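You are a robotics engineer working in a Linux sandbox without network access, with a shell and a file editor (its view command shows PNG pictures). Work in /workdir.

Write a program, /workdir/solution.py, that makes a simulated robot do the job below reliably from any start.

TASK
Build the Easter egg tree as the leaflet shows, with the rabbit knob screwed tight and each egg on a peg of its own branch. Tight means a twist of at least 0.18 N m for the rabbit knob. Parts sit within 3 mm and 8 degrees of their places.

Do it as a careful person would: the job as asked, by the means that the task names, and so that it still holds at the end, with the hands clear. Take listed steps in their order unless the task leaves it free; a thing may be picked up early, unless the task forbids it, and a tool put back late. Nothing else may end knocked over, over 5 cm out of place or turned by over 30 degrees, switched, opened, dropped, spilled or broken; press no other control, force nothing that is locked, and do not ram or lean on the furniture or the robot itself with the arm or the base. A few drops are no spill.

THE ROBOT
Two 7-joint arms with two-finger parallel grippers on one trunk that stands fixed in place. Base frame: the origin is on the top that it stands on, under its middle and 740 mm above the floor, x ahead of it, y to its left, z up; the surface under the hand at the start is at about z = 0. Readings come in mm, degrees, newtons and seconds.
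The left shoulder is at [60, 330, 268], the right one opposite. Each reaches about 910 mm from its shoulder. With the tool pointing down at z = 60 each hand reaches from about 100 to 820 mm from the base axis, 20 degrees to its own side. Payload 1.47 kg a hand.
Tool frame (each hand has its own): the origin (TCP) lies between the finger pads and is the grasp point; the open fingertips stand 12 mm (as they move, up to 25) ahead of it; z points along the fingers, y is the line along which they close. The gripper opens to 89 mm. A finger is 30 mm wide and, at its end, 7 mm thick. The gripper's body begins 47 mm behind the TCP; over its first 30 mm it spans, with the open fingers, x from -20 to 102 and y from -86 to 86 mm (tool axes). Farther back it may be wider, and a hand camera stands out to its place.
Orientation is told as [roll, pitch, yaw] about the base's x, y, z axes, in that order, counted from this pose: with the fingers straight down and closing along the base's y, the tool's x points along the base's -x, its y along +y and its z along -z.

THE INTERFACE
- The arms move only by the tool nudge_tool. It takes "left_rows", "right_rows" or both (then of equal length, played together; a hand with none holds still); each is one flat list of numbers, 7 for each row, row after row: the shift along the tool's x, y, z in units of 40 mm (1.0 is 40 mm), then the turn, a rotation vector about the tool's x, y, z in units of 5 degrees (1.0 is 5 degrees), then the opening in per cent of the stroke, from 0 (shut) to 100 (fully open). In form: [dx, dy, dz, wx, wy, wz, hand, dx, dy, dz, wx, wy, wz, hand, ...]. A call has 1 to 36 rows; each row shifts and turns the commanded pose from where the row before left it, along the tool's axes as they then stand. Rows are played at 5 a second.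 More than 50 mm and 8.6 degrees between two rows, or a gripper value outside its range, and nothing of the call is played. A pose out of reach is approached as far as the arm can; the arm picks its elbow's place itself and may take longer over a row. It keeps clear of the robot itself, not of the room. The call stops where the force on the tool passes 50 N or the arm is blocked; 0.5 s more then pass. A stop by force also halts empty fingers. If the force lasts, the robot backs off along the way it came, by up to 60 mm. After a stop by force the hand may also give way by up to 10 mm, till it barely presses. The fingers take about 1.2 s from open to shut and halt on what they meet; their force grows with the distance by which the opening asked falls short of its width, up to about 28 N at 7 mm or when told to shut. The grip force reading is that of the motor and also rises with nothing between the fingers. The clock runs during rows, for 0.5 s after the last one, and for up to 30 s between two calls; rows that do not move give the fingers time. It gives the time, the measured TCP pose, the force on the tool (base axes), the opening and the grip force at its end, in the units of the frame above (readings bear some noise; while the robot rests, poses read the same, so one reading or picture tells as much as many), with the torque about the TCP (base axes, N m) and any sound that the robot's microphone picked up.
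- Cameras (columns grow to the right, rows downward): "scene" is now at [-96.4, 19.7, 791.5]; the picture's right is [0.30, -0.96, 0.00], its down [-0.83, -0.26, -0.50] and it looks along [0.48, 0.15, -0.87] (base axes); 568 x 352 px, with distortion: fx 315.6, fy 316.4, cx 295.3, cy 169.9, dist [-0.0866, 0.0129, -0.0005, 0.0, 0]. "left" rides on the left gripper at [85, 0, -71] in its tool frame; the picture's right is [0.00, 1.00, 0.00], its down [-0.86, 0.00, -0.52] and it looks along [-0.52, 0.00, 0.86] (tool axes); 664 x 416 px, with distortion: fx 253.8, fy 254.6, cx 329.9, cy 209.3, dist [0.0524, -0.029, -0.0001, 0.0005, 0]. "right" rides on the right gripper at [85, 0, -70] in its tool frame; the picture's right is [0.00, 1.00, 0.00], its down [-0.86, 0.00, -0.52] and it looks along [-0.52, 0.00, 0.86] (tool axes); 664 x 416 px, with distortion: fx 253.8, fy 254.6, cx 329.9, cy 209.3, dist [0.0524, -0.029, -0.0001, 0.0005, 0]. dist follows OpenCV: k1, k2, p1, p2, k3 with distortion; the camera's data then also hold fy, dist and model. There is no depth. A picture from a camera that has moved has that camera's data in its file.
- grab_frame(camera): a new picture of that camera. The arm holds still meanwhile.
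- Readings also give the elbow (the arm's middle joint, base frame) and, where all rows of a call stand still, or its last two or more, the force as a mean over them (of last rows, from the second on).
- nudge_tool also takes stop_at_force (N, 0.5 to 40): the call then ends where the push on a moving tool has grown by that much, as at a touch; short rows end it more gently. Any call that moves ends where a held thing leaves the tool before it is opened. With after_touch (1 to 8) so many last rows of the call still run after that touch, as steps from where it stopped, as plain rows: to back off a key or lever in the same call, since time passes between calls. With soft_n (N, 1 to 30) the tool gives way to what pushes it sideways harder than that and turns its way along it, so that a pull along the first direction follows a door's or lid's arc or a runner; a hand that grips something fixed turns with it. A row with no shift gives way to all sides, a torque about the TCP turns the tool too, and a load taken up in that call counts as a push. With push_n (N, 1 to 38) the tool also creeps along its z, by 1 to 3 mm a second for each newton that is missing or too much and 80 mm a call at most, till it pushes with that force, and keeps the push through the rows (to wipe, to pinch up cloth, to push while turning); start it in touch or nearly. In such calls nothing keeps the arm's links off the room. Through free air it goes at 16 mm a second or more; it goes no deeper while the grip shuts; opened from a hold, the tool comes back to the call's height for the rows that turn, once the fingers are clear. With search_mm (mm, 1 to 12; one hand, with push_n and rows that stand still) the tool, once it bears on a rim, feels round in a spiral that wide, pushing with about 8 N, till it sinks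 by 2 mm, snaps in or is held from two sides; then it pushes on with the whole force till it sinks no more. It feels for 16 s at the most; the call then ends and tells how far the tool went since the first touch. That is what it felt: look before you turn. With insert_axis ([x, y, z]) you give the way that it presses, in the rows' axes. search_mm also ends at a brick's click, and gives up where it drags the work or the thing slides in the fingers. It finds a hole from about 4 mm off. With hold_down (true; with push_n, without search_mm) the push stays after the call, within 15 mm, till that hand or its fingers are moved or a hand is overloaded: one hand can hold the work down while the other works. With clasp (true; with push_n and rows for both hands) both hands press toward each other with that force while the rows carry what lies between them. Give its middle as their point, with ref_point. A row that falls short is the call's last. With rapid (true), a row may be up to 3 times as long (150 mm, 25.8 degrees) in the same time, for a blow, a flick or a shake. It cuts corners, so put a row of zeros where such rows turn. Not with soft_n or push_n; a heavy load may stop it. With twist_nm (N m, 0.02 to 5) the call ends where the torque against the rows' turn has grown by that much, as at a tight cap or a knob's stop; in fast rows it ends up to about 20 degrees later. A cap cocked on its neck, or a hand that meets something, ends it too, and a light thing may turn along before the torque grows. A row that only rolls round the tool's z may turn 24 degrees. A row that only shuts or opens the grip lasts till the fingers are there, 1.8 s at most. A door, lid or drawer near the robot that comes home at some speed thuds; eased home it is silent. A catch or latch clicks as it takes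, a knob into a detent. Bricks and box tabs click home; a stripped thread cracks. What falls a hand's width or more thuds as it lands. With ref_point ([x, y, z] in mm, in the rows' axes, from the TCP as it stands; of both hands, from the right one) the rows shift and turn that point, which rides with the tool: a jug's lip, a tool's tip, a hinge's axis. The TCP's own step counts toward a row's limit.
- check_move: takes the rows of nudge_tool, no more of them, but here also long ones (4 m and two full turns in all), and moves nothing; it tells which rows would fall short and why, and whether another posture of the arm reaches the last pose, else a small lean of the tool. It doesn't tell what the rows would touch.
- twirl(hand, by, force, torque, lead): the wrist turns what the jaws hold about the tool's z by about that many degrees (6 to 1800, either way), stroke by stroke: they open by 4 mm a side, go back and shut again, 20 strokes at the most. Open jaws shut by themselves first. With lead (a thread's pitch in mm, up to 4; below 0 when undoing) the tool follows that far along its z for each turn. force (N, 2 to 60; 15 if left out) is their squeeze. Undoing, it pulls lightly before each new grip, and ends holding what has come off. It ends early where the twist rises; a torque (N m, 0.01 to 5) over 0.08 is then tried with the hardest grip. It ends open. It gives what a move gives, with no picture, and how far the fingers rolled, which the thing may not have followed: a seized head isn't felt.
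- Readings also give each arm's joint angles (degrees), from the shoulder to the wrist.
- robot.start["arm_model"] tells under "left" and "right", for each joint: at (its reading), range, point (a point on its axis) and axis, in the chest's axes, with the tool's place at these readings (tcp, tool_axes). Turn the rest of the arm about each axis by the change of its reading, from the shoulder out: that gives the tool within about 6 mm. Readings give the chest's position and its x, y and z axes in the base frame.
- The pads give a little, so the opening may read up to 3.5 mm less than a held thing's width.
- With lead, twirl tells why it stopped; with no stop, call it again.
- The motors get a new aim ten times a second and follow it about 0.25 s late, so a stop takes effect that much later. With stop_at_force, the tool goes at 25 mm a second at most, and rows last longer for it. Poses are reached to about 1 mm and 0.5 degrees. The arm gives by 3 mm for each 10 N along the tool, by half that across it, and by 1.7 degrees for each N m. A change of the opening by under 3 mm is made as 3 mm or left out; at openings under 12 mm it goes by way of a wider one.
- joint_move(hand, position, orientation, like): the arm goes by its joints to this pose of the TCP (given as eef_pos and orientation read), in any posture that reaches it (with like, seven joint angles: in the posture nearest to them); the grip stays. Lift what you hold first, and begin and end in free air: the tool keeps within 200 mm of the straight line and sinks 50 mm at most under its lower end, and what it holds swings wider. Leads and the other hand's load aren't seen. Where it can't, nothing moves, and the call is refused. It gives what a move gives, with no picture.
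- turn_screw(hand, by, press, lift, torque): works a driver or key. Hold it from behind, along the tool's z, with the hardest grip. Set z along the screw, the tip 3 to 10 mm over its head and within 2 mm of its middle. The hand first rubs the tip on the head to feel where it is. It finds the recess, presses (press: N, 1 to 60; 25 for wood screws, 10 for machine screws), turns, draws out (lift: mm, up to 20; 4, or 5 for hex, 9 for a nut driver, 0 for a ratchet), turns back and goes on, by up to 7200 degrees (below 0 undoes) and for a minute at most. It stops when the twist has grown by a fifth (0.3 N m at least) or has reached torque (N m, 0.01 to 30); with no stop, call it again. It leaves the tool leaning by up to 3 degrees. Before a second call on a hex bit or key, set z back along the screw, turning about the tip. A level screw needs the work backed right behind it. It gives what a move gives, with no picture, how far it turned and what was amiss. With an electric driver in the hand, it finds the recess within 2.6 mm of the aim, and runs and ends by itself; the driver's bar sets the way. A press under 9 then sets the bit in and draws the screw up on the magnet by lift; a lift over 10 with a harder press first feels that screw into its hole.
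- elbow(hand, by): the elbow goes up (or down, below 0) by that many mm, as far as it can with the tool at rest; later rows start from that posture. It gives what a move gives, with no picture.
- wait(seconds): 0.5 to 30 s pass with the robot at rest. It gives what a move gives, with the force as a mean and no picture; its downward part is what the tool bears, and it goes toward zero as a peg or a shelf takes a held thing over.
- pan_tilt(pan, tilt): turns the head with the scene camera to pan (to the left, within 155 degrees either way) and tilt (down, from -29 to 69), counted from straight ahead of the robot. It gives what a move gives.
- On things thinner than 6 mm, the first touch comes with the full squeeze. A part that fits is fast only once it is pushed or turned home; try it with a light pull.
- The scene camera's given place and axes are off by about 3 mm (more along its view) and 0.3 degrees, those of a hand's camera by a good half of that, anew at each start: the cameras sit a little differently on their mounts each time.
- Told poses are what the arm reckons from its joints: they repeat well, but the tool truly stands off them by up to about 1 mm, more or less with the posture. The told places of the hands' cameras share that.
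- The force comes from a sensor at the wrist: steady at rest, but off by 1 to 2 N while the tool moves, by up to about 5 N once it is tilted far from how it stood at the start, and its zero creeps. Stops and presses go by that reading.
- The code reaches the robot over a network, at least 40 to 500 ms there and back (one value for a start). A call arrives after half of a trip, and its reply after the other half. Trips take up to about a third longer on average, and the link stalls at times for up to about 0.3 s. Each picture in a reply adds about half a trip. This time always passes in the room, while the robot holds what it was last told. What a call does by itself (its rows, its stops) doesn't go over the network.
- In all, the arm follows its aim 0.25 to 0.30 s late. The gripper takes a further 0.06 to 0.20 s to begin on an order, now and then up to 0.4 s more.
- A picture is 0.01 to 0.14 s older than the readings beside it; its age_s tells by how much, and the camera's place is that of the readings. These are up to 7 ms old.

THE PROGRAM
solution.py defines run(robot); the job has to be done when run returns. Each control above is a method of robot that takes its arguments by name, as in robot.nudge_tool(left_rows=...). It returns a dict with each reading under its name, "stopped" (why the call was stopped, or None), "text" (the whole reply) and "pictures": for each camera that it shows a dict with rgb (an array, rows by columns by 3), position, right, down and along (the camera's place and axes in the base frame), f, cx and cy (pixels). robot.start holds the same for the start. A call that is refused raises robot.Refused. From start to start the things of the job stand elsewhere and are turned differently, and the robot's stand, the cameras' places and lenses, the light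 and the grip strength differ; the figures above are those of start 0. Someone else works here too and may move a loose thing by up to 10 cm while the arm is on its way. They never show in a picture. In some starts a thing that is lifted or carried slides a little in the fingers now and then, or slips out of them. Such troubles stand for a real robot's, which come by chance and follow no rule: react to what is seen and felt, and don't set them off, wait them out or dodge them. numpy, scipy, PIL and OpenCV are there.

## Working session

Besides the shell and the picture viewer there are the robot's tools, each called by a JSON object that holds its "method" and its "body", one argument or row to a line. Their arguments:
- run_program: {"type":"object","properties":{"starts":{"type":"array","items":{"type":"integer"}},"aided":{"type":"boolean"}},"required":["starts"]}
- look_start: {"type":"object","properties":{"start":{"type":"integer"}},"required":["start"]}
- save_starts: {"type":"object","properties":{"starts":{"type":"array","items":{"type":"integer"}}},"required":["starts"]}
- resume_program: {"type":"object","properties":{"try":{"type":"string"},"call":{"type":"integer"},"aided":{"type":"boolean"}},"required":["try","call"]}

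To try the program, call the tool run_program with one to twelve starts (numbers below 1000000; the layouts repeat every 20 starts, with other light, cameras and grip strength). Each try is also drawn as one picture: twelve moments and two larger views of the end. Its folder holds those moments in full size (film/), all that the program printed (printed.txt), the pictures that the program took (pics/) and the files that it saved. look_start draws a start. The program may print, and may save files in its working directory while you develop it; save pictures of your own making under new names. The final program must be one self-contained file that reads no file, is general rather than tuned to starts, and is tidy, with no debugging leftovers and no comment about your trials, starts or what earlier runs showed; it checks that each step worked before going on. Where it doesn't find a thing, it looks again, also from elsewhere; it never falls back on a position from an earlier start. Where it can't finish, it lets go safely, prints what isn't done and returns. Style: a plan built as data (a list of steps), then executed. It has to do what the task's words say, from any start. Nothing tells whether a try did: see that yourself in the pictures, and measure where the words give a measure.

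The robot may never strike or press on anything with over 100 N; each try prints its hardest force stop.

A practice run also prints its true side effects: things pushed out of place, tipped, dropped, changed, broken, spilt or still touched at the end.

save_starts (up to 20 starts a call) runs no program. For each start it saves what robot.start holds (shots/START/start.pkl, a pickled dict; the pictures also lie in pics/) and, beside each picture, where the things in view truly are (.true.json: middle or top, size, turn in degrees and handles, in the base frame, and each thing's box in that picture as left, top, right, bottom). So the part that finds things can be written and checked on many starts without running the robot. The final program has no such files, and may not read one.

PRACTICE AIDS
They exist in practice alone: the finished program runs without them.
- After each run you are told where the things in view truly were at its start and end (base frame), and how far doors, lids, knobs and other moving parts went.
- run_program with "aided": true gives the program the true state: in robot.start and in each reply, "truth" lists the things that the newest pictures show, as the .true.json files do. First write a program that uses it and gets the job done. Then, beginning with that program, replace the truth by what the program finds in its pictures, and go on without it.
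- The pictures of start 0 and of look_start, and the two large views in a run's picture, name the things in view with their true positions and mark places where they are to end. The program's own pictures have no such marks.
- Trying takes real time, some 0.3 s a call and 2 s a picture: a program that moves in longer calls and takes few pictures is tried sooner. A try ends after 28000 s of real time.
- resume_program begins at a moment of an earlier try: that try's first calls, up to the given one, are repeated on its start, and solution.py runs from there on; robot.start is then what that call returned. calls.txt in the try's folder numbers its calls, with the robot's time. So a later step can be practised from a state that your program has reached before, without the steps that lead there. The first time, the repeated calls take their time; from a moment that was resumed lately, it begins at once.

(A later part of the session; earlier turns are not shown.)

```bash
cd /workdir/dev; ls; cat e6.py; cat ../runs/016_start3/log.txt | cut -c1-220 | head -120
```

```text
_r.py
base.py
build.sh
debug.py
det3.txt
det_new.txt
det_old.txt
e1.py
e2.py
e3.py
e4.py
e5.py
e6.py
eggs.pkl
lg.sh
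lib.py
m.py
mo.py
old1
p0_head.py
p1_geom.py
p2_parts.py
p3_view.py
p4_hand.py
p5_arm.py
p6_find.py
p7_robot.py
p8_plan.py
p90_cell.py
p91_job.py
plan_all.txt
r.py
res.sh
t_arm.py
t_cal.py
t_cal2.py
t_col.py
t_col2.py
t_det.py
t_det2.py
t_dim.py
t_dim2.py
t_dim3.py
t_egg.py
t_egg2.py
t_egg3.py
t_egg4.py
t_egg5.py
t_fing.py
t_fing2.py
t_fit.py
t_k.py
t_k2.py
t_kin.py
t_leaf.py
t_load.py
t_load2.py
t_map.py
t_plan.py
t_pole.py
t_show.py
tools.py
vt.py
def _roll(hand, degrees, step, pre=(), **o):
    n = math.ceil(abs(degrees) / step); g = 100 * hand.grip / FULL_OPENING
    rows = [0, 0, 0, 0, 0, 0, g] + [0, 0, 0, 0, 0, degrees / n / 5, g] * n
    r = hand.call("nudge_tool", **{hand.side + "_rows": rows}, **o); hand.aim = hand.tool
    return r
def _run(robot):
    b = _resume(robot, FROM[0], FROM[1]); place = PLAN[8].place
    knob = b.table.built[place]
    move = b.planner.best_move(knob, fitting_grasps(knob.kind), [knob.pose], HOVER)
    hand, rise = move.hand, b.approach(move)
    view = b.look(hand); b.measure_tree(view)
    tool = pose(knob.pose[:3, 3] + 3 * Z, move.pick[:3, :3] @ move.grasp[:3, :3].T) @ move.grasp
    b.close_in(hand, knob, tool, rise)
    for k in range(12):
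        hand.set_grip(0)
        r = _roll(hand, 180, 15, push_n=6, twist_nm=0.08)
        if r["stopped"]: break
        hand.set_grip(42)
        _roll(hand, -180, 23)
        if k % 3 == 2: b.look(hand); print("*", _truth("foot"))
    b.look(hand); print("*", _truth("foot"))
    for k in range(16):
        r = _roll(hand, 4, 2, push_n=12)
        print("* M", r[hand.side + "_moment"], r[hand.side + "_orientation"], r[hand.side + "_force"])
        if k % 2: b.look(hand); print("*", _truth("foot|shortest"))
def _truth(word):
    return [(t["name"], t["centre"], t["yaw"], t["tilt"]) for t in DBG["truth"] or [] if any(w in t["name"] for w in word.split("|"))]
 PICK #185 t=0 rabbit knob [284. 107. 212.] left c=0.2 off=0 lean=-0 roll=48>48 J3=0 to [284. 107. 228.]
  #186 t=507 nudge r n=6  p=[285.8, 104.3, 360.9] o=[-0.1, 0.0, -176.4] F=[0.0, -0.3, -0.7] M=[0.07, 0.02, 0.0] w=47.3 q=[33, 3, 30, 92, -1, 85, 60] 
      lag [ 1.1 -0.7  0.9] [0.1  0.01 0.1 ]
  #187 t=511 joint r n=0  p=[137.1, -619.8, 389.9] o=[-0.1, -0.1, 104.8] F=[0.4, -0.6, -0.6] M=[0.11, 0.08, 0.01] w=47.3 q=[-72, -33, -2, 120, -1, 93, 1] 
  #188 t=514 joint l n=0  p=[283.7, 106.6, 359.9] o=[-0.1, 0.1, -176.5] F=[0.3, -0.1, 0.1] M=[0.01, 0.04, 0.0] w=42.9 q=[43, -31, 1, 124, 1, 87, 48] 
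  #189 t=516 nudge l n=5  p=[284.3, 106.7, 319.7] o=[0.0, 0.1, -176.5] F=[0.3, 0.1, 0.0] M=[-0.02, 0.04, 0.0] w=88.7 q=[43, -32, 2, 131, 1, 81, 48] 
      lag [ 0.48 -0.21  0.18] [ 0.01 -0.1  -0.02]
  #190 picture left
 R #190 foot s=0.96 n=52 k=2 moved [ 3.7 -0.1] -0.6 err [3.5 1.8] -1.1
  #191 t=519 nudge l n=4  p=[287.7, 107.4, 302.3] o=[0.0, 0.1, -176.5] F=[0.3, 0.2, 0.1] M=[-0.03, 0.04, 0.0] w=47.6 q=[42, -32, 2, 134, 1, 78, 47] 
      lag [ 0.18  0.57 -0.22] [ 0.01 -0.1  -0.02]
  #192 t=523 nudge l n=16 {'stop_at_force': 5} p=[287.9, 106.9, 231.0] o=[0.0, -0.4, -176.5] F=[0.5, -0.1, 0.1] M=[0.0, 0.06, 0.0] w=47.6 q=[42, -30, 2, 144, 2, 66, 46] 
      lag [0.55 0.65 0.48] [-0.02  0.3  -0.04]
  #193 t=525 nudge l n=2  p=[288.0, 106.2, 231.5] o=[0.0, -0.4, -176.5] F=[0.3, -2.4, 0.8] M=[-0.01, -0.03, -0.02] w=31.6 q=[42, -30, 2, 144, 2, 66, 46] 
      lag [ 0.65 -0.05  0.98] [-0.02  0.3  -0.04]
  #194 t=530 nudge l n=13 {'push_n': 6, 'twist_nm': 0.08} p=[287.5, 107.9, 230.8] o=[0.2, 0.2, 3.8] F=[-1.6, 4.8, 6.3] M=[0.01, 0.01, 0.04] w=31.6 q=[75, -34, -26, 144, -15, 68, -118] 
  #195 t=532 nudge l n=2  p=[287.5, 107.9, 230.7] o=[0.1, 0.2, 3.7] F=[0.3, 0.0, 0.0] M=[-0.01, 0.03, 0.01] w=42.0 q=[75, -34, -26, 144, -15, 68, -118] 
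      lag [ 0.   0.  -0.1] [-0.1  -0.01 -0.1 ]
  #196 t=535 nudge l n=9  p=[287.9, 107.2, 228.9] o=[0.2, -0.1, -176.1] F=[0.0, -0.3, -0.2] M=[0.04, 0.0, 0.0] w=42.0 q=[37, -30, 6, 145, 4, 65, 45] 
  #197 t=537 nudge l n=2  p=[287.9, 107.3, 229.1] o=[0.1, -0.1, -176.4] F=[0.2, 2.1, 0.4] M=[0.02, 0.04, -0.01] w=31.6 q=[38, -30, 6, 145, 4, 66, 45] 
      lag [0.  0.1 0.2] [ 0.1   0.01 -0.3 ]
  #198 t=542 nudge l n=13 {'push_n': 6, 'twist_nm': 0.08} p=[288.7, 103.9, 228.1] o=[-0.4, -0.2, 3.5] F=[1.3, -4.1, 5.7] M=[-0.06, 0.09, 0.04] w=31.6 q=[71, -32, -23, 144, -13, 66, -120] 
  #199 t=544 nudge l n=2  p=[288.7, 103.8, 228.1] o=[-0.4, -0.2, 3.4] F=[0.4, 0.3, 0.3] M=[-0.05, 0.05, 0.0] w=42.0 q=[71, -32, -23, 144, -13, 66, -120] 
      lag [ 0.  -0.1  0. ] [ 0.   0.  -0.1]
  #200 t=547 nudge l n=9  p=[287.9, 107.2, 223.9] o=[0.2, -0.1, -176.1] F=[0.2, 0.0, -0.2] M=[0.0, 0.02, 0.0] w=42.0 q=[34, -30, 10, 145, 6, 65, 43] 
  #201 t=549 nudge l n=2  p=[288.0, 106.4, 225.0] o=[0.4, -0.1, -176.4] F=[0.3, -2.4, 1.5] M=[-0.06, 0.0, 0.01] w=31.6 q=[34, -30, 9, 145, 6, 65, 43] 
      lag [ 0.1 -0.8  1.1] [-0.2  -0.01 -0.3 ]
  #202 t=554 nudge l n=13 {'push_n': 6, 'twist_nm': 0.08} p=[287.4, 107.3, 224.1] o=[-0.2, 0.5, 3.7] F=[-2.9, 4.2, 6.2] M=[-0.04, 0.01, 0.05] w=31.6 q=[67, -32, -20, 145, -11, 66, -122] 
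  #203 t=556 nudge l n=2  p=[287.3, 107.4, 224.0] o=[-0.2, 0.5, 3.7] F=[0.3, -0.1, -0.1] M=[0.01, 0.03, 0.0] w=42.0 q=[67, -32, -20, 145, -11, 66, -122] 
      lag [-0.1  0.1 -0.1] [0. 0. 0.]
  #204 t=559 nudge l n=9  p=[287.8, 107.3, 222.6] o=[0.0, -0.3, -176.4] F=[0.6, -0.1, -0.1] M=[0.0, 0.07, 0.01] w=42.0 q=[30, -30, 12, 145, 7, 65, 42] 
  #205 picture left
* [('egg tree foot', [290.0, 108.0, 105.0], 87.0, 0)]
  #206 t=561 nudge l n=2  p=[287.7, 107.0, 222.3] o=[0.0, -0.4, -176.4] F=[0.2, 0.1, 0.0] M=[0.02, 0.03, 0.01] w=31.6 q=[30, -30, 12, 145, 7, 65, 42] 
      lag [-0.1 -0.3 -0.3] [-0.01  0.1  -0.  ]
  #207 t=563 nudge l n=13 {'push_n': 6, 'twist_nm': 0.08} p=[288.8, 106.2, 222.8] o=[0.1, 0.0, 162.1] F=[1.1, -1.6, 0.0] M=[0.0, -0.03, -0.08] w=31.6 q=[34, -30, 9, 145, 5, 64, 22] stopped in row 4 (left hand): the torqu
* #207 stopped in row 4 (left hand): the torque grew by the amount asked; the commanded pose is now the measured one
  #208 picture left
* [('egg tree foot', [291.0, 106.0, 105.0], 86.0, 0)]
  #209 t=565 nudge l n=3 {'push_n': 12} p=[288.8, 106.6, 222.7] o=[0.2, 0.1, 158.8] F=[-1.7, 1.7, 13.5] M=[0.09, 0.02, 0.05] w=31.6 q=[35, -30, 8, 145, 5, 64, 19] 
* M [0.09, 0.02, 0.05] [0.2, 0.1, 158.8] [-1.7, 1.7, 13.5]
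  #210 t=567 nudge l n=3 {'push_n': 12} p=[288.9, 106.7, 222.7] o=[0.3, 0.0, 154.7] F=[-1.3, 0.9, 11.2] M=[-0.13, 0.02, 0.05] w=31.6 q=[36, -30, 8, 145, 4, 64, 15] 
* M [-0.13, 0.02, 0.05] [0.3, 0.0, 154.7] [-1.3, 0.9, 11.2]
  #211 picture left
* [('egg tree foot', [291.0, 106.0, 105.0], 86.0, 0), ('shortest branch', [291.0, 106.0, 196.0], -7.0, 0)]
  #212 t=569 nudge l n=3 {'push_n': 12} p=[289.1, 107.0, 222.7] o=[0.2, 0.1, 151.0] F=[-2.0, 3.3, 13.1] M=[0.11, 0.1, 0.25] w=31.6 q=[36, -30, 7, 145, 4, 64, 12] 
* M [0.11, 0.1, 0.25] [0.2, 0.1, 151.0] [-2.0, 3.3, 13.1]
  #213 t=570 nudge l n=3 {'push_n': 12} p=[289.2, 107.1, 222.8] o=[0.2, 0.3, 147.1] F=[-1.7, 2.7, 12.0] M=[0.05, 0.07, 0.22] w=31.6 q=[37, -30, 6, 146, 4, 64, 8] 
* M [0.05, 0.07, 0.22] [0.2, 0.3, 147.1] [-1.7, 2.7, 12.0]
  #214 picture left
* [('egg tree foot', [291.0, 106.0, 105.0], 86.0, 0), ('shortest branch', [291.0, 106.0, 196.0], -9.0, 0)]
  #215 t=573 nudge l n=3 {'push_n': 12} p=[289.3, 107.2, 222.8] o=[0.1, 0.3, 143.0] F=[-1.7, 3.3, 12.2] M=[0.01, 0.04, 0.18] w=31.6 q=[38, -30, 6, 146, 3, 64, 4] 
* M [0.01, 0.04, 0.18] [0.1, 0.3, 143.0] [-1.7, 3.3, 12.2]
  #216 t=574 nudge l n=3 {'push_n': 12} p=[289.5, 107.4, 222.8] o=[0.2, 0.3, 138.8] F=[-0.6, 3.1, 12.1] M=[0.12, 0.13, 0.18] w=31.6 q=[38, -30, 5, 146, 3, 64, 0] 
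* M [0.12, 0.13, 0.18] [0.2, 0.3, 138.8] [-0.6, 3.1, 12.1]
  #217 picture left
* [('egg tree foot', [292.0, 106.0, 105.0], 86.0, 0), ('shortest branch', [292.0, 106.0, 196.0], -9.0, 0)]
  #218 t=576 nudge l n=3 {'push_n': 12} p=[289.6, 107.5, 222.8] o=[0.2, 0.2, 134.9] F=[-1.4, 2.9, 12.0] M=[0.08, 0.1, 0.17] w=31.6 q=[39, -30, 4, 145, 3, 64, -3] 
* M [0.08, 0.1, 0.17] [0.2, 0.2, 134.9] [-1.4, 2.9, 12.0]
  #219 t=578 nudge l n=3 {'push_n': 12} p=[289.8, 107.6, 222.8] o=[0.2, 0.3, 130.7] F=[-1.0, 3.3, 12.1] M=[0.04, 0.11, 0.17] w=31.6 q=[40, -30, 4, 146, 2, 64, -7] 
* M [0.04, 0.11, 0.17] [0.2, 0.3, 130.7] [-1.0, 3.3, 12.1]
  #220 picture left
* [('egg tree foot', [292.0, 106.0, 105.0], 86.0, 0), ('shortest branch', [292.0, 106.0, 196.0], -9.0, 0)]
  #221 t=580 nudge l n=3 {'push_n': 12} p=[289.9, 107.6, 222.8] o=[0.1, 0.3, 127.1] F=[1.6, 2.8, 11.1] M=[0.01, 0.1, 0.18] w=31.6 q=[40, -30, 3, 146, 2, 64, -11] 
* M [0.01, 0.1, 0.18] [0.1, 0.3, 127.1] [1.6, 2.8, 11.1]
  #222 t=581 nudge l n=3 {'push_n': 12} p=[290.0, 107.8, 222.8] o=[0.1, 0.3, 123.2] F=[1.5, 2.4, 11.3] M=[0.05, 0.08, 0.17] w=31.6 q=[41, -30, 2, 146, 2, 64, -14] 
* M [0.05, 0.08, 0.17] [0.1, 0.3, 123.2] [1.5, 2.4, 11.3]
  #223 picture left
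* [('egg tree foot', [292.0, 106.0, 105.0], 86.0, 0), ('shortest branch', [292.0, 106.0, 196.0], -9.0, 0)]
  #224 t=584 nudge l n=3 {'push_n': 12} p=[290.1, 107.8, 222.8] o=[0.1, 0.4, 119.2] F=[2.3, 3.3, 11.4] M=[0.07, 0.15, 0.18] w=31.6 q=[42, -30, 2, 146, 1, 64, -18] 
* M [0.07, 0.15, 0.18] [0.1, 0.4, 119.2] [2.3, 3.3, 11.4]
  #225 t=585 nudge l n=3 {'push_n': 12} p=[290.5, 107.8, 222.8] o=[0.2, 0.1, 115.0] F=[0.0, 6.2, 13.2] M=[-0.02, -0.02, 0.17] w=31.6 q=[43, -29, 1, 145, 1, 64, -22] 
* M [-0.02, -0.02, 0.17] [0.2, 0.1, 115.0] [0.0, 6.2, 13.2]
  #226 picture left
* [('egg tree foot', [291.0, 105.0, 105.0], 86.0, 0), ('shortest branch', [292.0, 105.0, 196.0], -9.0, 0)]
  #227 t=587 nudge l n=3 {'push_n': 12} p=[290.6, 107.9, 222.8] o=[0.1, 0.3, 111.2] F=[1.8, 5.4, 11.7] M=[0.09, 0.19, 0.17] w=31.6 q=[43, -30, 0, 145, 0, 64, -25] 
* M [0.09, 0.19, 0.17] [0.1, 0.3, 111.2] [1.8, 5.4, 11.7]
  #228 t=589 nudge l n=3 {'push_n': 12} p=[290.8, 107.8, 222.8] o=[0.0, 0.3, 107.2] F=[2.3, 2.6, 11.2] M=[0.05, 0.2, 0.18] w=31.6 q=[44, -30, 0, 145, 0, 64, -29] 
* M [0.05, 0.2, 0.18] [0.0, 0.3, 107.2] [2.3, 2.6, 11.2]
  #229 picture left
* [('egg tree foot', [291.0, 105.0, 105.0], 86.0, 0), ('shortest branch', [291.0, 105.0, 196.0], -9.0, 0)]
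  #230 t=591 nudge l n=3 {'push_n': 12} p=[290.8, 107.7, 222.8] o=[0.0, 0.3, 103.3] F=[4.1, 2.0, 10.7] M=[0.04, 0.14, 0.18] w=31.6 q=[45, -30, -1, 145, 0, 64, -32] 
* M [0.04, 0.14, 0.18] [0.0, 0.3, 103.3] [4.1, 2.0, 10.7]
  #231 t=592 nudge l n=3 {'push_n': 12} p=[291.0, 107.7, 222.8] o=[0.1, 0.3, 99.0] F=[3.8, 3.7, 12.2] M=[0.14, -0.03, 0.19] w=31.3 q=[46, -30, -2, 145, -1, 64, -36] 
* M [0.14, -0.03, 0.19] [0.1, 0.3, 99.0] [3.8, 3.7, 12.2]
  #232 picture left
* [('egg tree foot', [291.0, 105.0, 105.0], 86.0, 0), ('shortest branch', [291.0, 105.0, 196.0], -9.0, 0)]
```

```bash
cd /workdir/dev; wc -l p*.py; cat p0_head.py p1_geom.py p2_parts.py
```

```text
   17 p0_head.py
  110 p1_geom.py
  104 p2_parts.py
  265 p3_view.py
   61 p4_hand.py
  144 p5_arm.py
  211 p6_find.py
  140 p7_robot.py
  242 p8_plan.py
  201 p90_cell.py
  243 p91_job.py
 1738 total
"""Builds the Easter egg tree: threads the branches and beads on the post, screws the
rabbit knob on and sets the eggs on their pegs.

Lengths are in mm, angles in degrees, forces in N. A pose is a 4 x 4 matrix in the base
frame. A part's own frame lies in the middle of its underside, with z up.
"""
import copy
import itertools
import math
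from collections import Counter, namedtuple

import cv2
import numpy as np
from scipy.ndimage import gaussian_filter1d
from scipy.spatial.distance import cdist
from scipy.spatial.transform import Rotation

# ---------------------------------------------------------------- geometry

X, Y, Z = np.eye(3)
DOWN = np.diag([-1.0, 1.0, -1.0])


def pose(position=(0, 0, 0), axes=None):
    T = np.eye(4)
    T[:3, 3] = position
    if axes is not None:
        T[:3, :3] = axes
    return T


def turn(vector):
    """The rotation matrix of a rotation vector in degrees."""
    return Rotation.from_rotvec(np.asarray(vector, float), degrees=True).as_matrix()


def nearest_rotation(matrix):
    u, _, vt = np.linalg.svd(np.asarray(matrix, float))
    return u @ vt


def turn_between(a, b):
    """The rotation vector, in base axes, that takes the axes of pose a to those of pose b."""
    return Rotation.from_matrix(b[:3, :3] @ a[:3, :3].T).as_rotvec(degrees=True)


def shifted(T, by):
    return pose(T[:3, 3] + by, T[:3, :3])


def inverse(T):
    return pose(-T[:3, :3].T @ T[:3, 3], T[:3, :3].T)


def apply(T, points):
    return np.asarray(points, float) @ T[:3, :3].T + T[:3, 3]


def unit(v):
    return v / np.maximum(np.linalg.norm(v, axis=-1, keepdims=True), 1e-9)


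def angle(a, b):
    return math.degrees(math.acos(np.clip(unit(a) @ unit(b), -1, 1)))


def heading(v):
    return math.degrees(math.atan2(v[1], v[0]))


def wrapped(degrees):
    return (degrees + 180) % 360 - 180


def spun(degrees, position=(0, 0, 0)):
    return pose(position, turn((0, 0, degrees)))


def flat_distance(a, b):
    return float(np.linalg.norm(a[:2, 3] - b[:2, 3]))


def lathe(profile, at=(0, 0)):
    """Points on a body of revolution, from (radius, height) pairs."""
    a = np.linspace(0, 2 * math.pi, 48, endpoint=False)
    return np.concatenate([np.c_[at[0] + r * np.cos(a), at[1] + r * np.sin(a), np.full(48, z)]
                           for r, z in profile])


def slab(half_x, half_y, heights, corner=0.0):
    """Points on the rims of a rectangular slab with rounded corners."""
    a = np.radians(np.linspace(0, 90, 5))
    quarter = np.r_[np.c_[half_x - corner + corner * np.cos(a), half_y - corner + corner * np.sin(a)],
                    [(x, half_y) for x in np.arange(0, half_x - corner, 12)],
                    [(half_x, y) for y in np.arange(0, half_y - corner, 12)]]
    rim = np.concatenate([quarter * s for s in ((1, 1), (-1, 1), (-1, -1), (1, -1))])
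    return np.concatenate([np.c_[rim, np.full(len(rim), z)] for z in heights])


def box(low, high):
    """A box as (pose of its middle, half sizes)."""
    low, high = np.asarray(low, float), np.asarray(high, float)
    return pose((low + high) / 2), np.abs(high - low) / 2


def moved_boxes(T, boxes):
    return [(T @ middle, half) for middle, half in boxes]


def moved_balls(T, balls):
    return np.c_[apply(T, balls[:, :3]), balls[:, 3]]


def corners(boxes):
    signs = np.array(list(itertools.product((-1, 1), repeat=3)))
    return np.array([apply(middle, signs * half) for middle, half in boxes])


def box_gaps(points, boxes):
    """The distance of each point from each box, below 0 inside it; the boxes make the first axis."""
    frames = np.array([middle for middle, _ in boxes], np.float32)
    halves = np.array([half for _, half in boxes], np.float32)[:, None]
    beyond = np.abs((points.reshape(-1, 3).astype(np.float32) - frames[:, None, :3, 3]) @ frames[:, :3, :3]) - halves
    gaps = np.linalg.norm(np.maximum(beyond, 0), axis=-1) + np.minimum(beyond.max(-1), 0)
    return gaps.reshape(len(boxes), *points.shape[:-1])


# ---------------------------------------------------------------- the parts

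# A convex piece of a part, whose outline can be looked for. Pieces with a tone are
# searched from afar by their colour, which reaches `depth` inward from the outline;
# sharp ones are then measured by their edges. The outline counts only `above` a height.
# A painted piece is a light ring round the part, of which only the near side shows.
Piece = namedtuple("Piece", "points tone sharp depth above painted", defaults=(None, True, 6.0, -1.0, False))
# Boxes and balls (x, y, z, radius) both fill the part; spins are the turns that leave it the same.
Shape = namedtuple("Shape", "family tone width middle height spins pieces boxes balls")

BRANCH_THICKNESS, PEG_TOP, BEAD_HEIGHT = 14.0, 25.0, 34.0
PLATE_TOP, COLLAR_TOP, POST_TOP, STUD_TOP = 25.0, 40.0, 197.0, 209.0
BRANCH_LENGTHS = {"longest branch": 260.0, "long branch": 218.0, "short branch": 170.0,
                  "shortest branch": 130.0}
EGG_COLOURS = ("pink", "blue", "yellow", "purple")
EGG_PROFILE = [(11.0, 0), (13.9, 3), (16.3, 7), (18.2, 12), (19.1, 17), (19.2, 22), (18.45, 27), (17.1, 32),
               (15.0, 37), (12.2, 42), (8.7, 46), (4.55, 48.7), (0.0, 50)]
EGG_STRIPES = [(19.2, 17.2), (18.8, 25.25)]
KNOB_PROFILE = [(12.7, 0), (15.9, 4), (15.9, 21), (11.0, 30)]
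ALL_ROUND = range(0, 360, 15)


def peg_reach(kind):
    return BRANCH_LENGTHS[kind] / 2 - 15.0


def peg_piece(x):
    return Piece(lathe([(2.9, BRANCH_THICKNESS), (2.9, PEG_TOP - 1.2), (1.9, PEG_TOP - 0.2)], (x, 0)))


def branch_shape(kind):
    half, reach = BRANCH_LENGTHS[kind] / 2, peg_reach(kind)
    pieces = [Piece(slab(half, 14, (0, BRANCH_THICKNESS), 6), "green", False, 12),
              Piece(slab(half - 0.2, 13.9, (BRANCH_THICKNESS,), 6)), Piece(slab(7.45, 7.45, (BRANCH_THICKNESS,))),
              peg_piece(reach), peg_piece(-reach)]
    balls = [(x, y, 7, 8) for x in np.linspace(7 - half, half - 7, int(half / 5)) for y in (-6.5, 6.5)]
    balls += [(x, 0, PEG_TOP - 4, 4.5) for x in (-reach, reach)]
    return Shape("branch", "green", 28.0, 7.0, PEG_TOP, (0, 180), pieces,
                 [box((-half, -14, 0), (half, 14, BRANCH_THICKNESS))], np.array(balls))


def egg_shape(colour):
    boxes = [box((-12, -12, 0), (12, 12, 47)), box((-16.5, -16.5, 7), (16.5, 16.5, 35))]
    pieces = [Piece(lathe(EGG_PROFILE), colour, True, 15, above=19),
              Piece(lathe([(18.6, 26.6)]), colour, False, 15, painted=True),
              *(Piece(lathe([stripe]), painted=True) for stripe in EGG_STRIPES)]
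    return Shape("egg", colour, 38.0, 22.0, 50.0, ALL_ROUND, pieces, boxes,
                 np.array([(0, 0, 19.5, 19.5), (0, 0, 35, 15)]))


def bead_shape():
    pieces = [Piece(lathe([(16.1, 0), (17, 0.9), (17, BEAD_HEIGHT - 0.9)]), "wood", True, 5),
              Piece(lathe([(11.15, BEAD_HEIGHT)]))]
    balls = [(x, y, z, 10) for x in (-5.5, 5.5) for y in (-5.5, 5.5) for z in (7, 17, 27)]
    return Shape("bead", "wood", 33.0, 17.0, BEAD_HEIGHT, ALL_ROUND, pieces,
                 [box((-15, -15, 0), (15, 15, BEAD_HEIGHT))], np.array(balls))


def knob_shape():
    return Shape("knob", "white", 32.0, 14.0, 59.0, ALL_ROUND, [Piece(lathe(KNOB_PROFILE), "white", True, 12)],
                 [box((-14, -14, 0), (14, 14, 30)), box((-10, -10, 30), (10, 10, 59))],
                 np.array([(0, 0, 14, 17), (0, 0, 36, 11), (0, 0, 48, 13)]))


def foot_shape():
    post = np.r_[slab(6.9, 6.9, np.arange(COLLAR_TOP, POST_TOP - 6, 12)), slab(6.9, 6.9, (POST_TOP - 3,)),
                 slab(4, 4, (POST_TOP,))]
    pieces = [Piece(slab(95, 65, (0, PLATE_TOP), 1), "white", False, 30), Piece(slab(94.7, 64.7, (PLATE_TOP,), 1)),
              Piece(post), Piece(lathe([(2.8, POST_TOP), (2.8, STUD_TOP - 1), (2, STUD_TOP)]))]
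    balls = [(x, y, 12, 14) for x in np.linspace(-84, 84, 11) for y in np.linspace(-54, 54, 8)]
    balls += [(0, 0, 22, 19)] + [(0, 0, z, 9) for z in np.linspace(44, POST_TOP - 6, 19)] + [(0, 0, STUD_TOP - 4, 4)]
    boxes = [box((-95, -65, 0), (95, 65, PLATE_TOP)), box((-18, -18, PLATE_TOP), (18, 18, COLLAR_TOP)),
             box((-7, -7, COLLAR_TOP), (7, 7, POST_TOP - 2))]
    return Shape("foot", "white", 130.0, 12.0, STUD_TOP, (0, 180), pieces, boxes, np.array(balls))


SHAPES = {**{kind: branch_shape(kind) for kind in BRANCH_LENGTHS},
          **{colour + " egg": egg_shape(colour) for colour in EGG_COLOURS},
          "bead": bead_shape(), "rabbit knob": knob_shape(), "foot": foot_shape()}


class Thing:
    """One part, with its pose; `distance` is how far off the camera was that measured it."""

    def __init__(self, kind, where, distance=0.0):
        self.kind, self.shape, self.pose, self.distance = kind, SHAPES[kind], where, distance

    @property
    def middle(self):
        return apply(self.pose, (0, 0, self.shape.middle))

    @property
    def upright(self):
        return self.pose[2, 2] > 0.9

    @property
    def boxes(self):
        return moved_boxes(self.pose, self.shape.boxes)

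    @property
    def balls(self):
        return moved_balls(self.pose, self.shape.balls)
```

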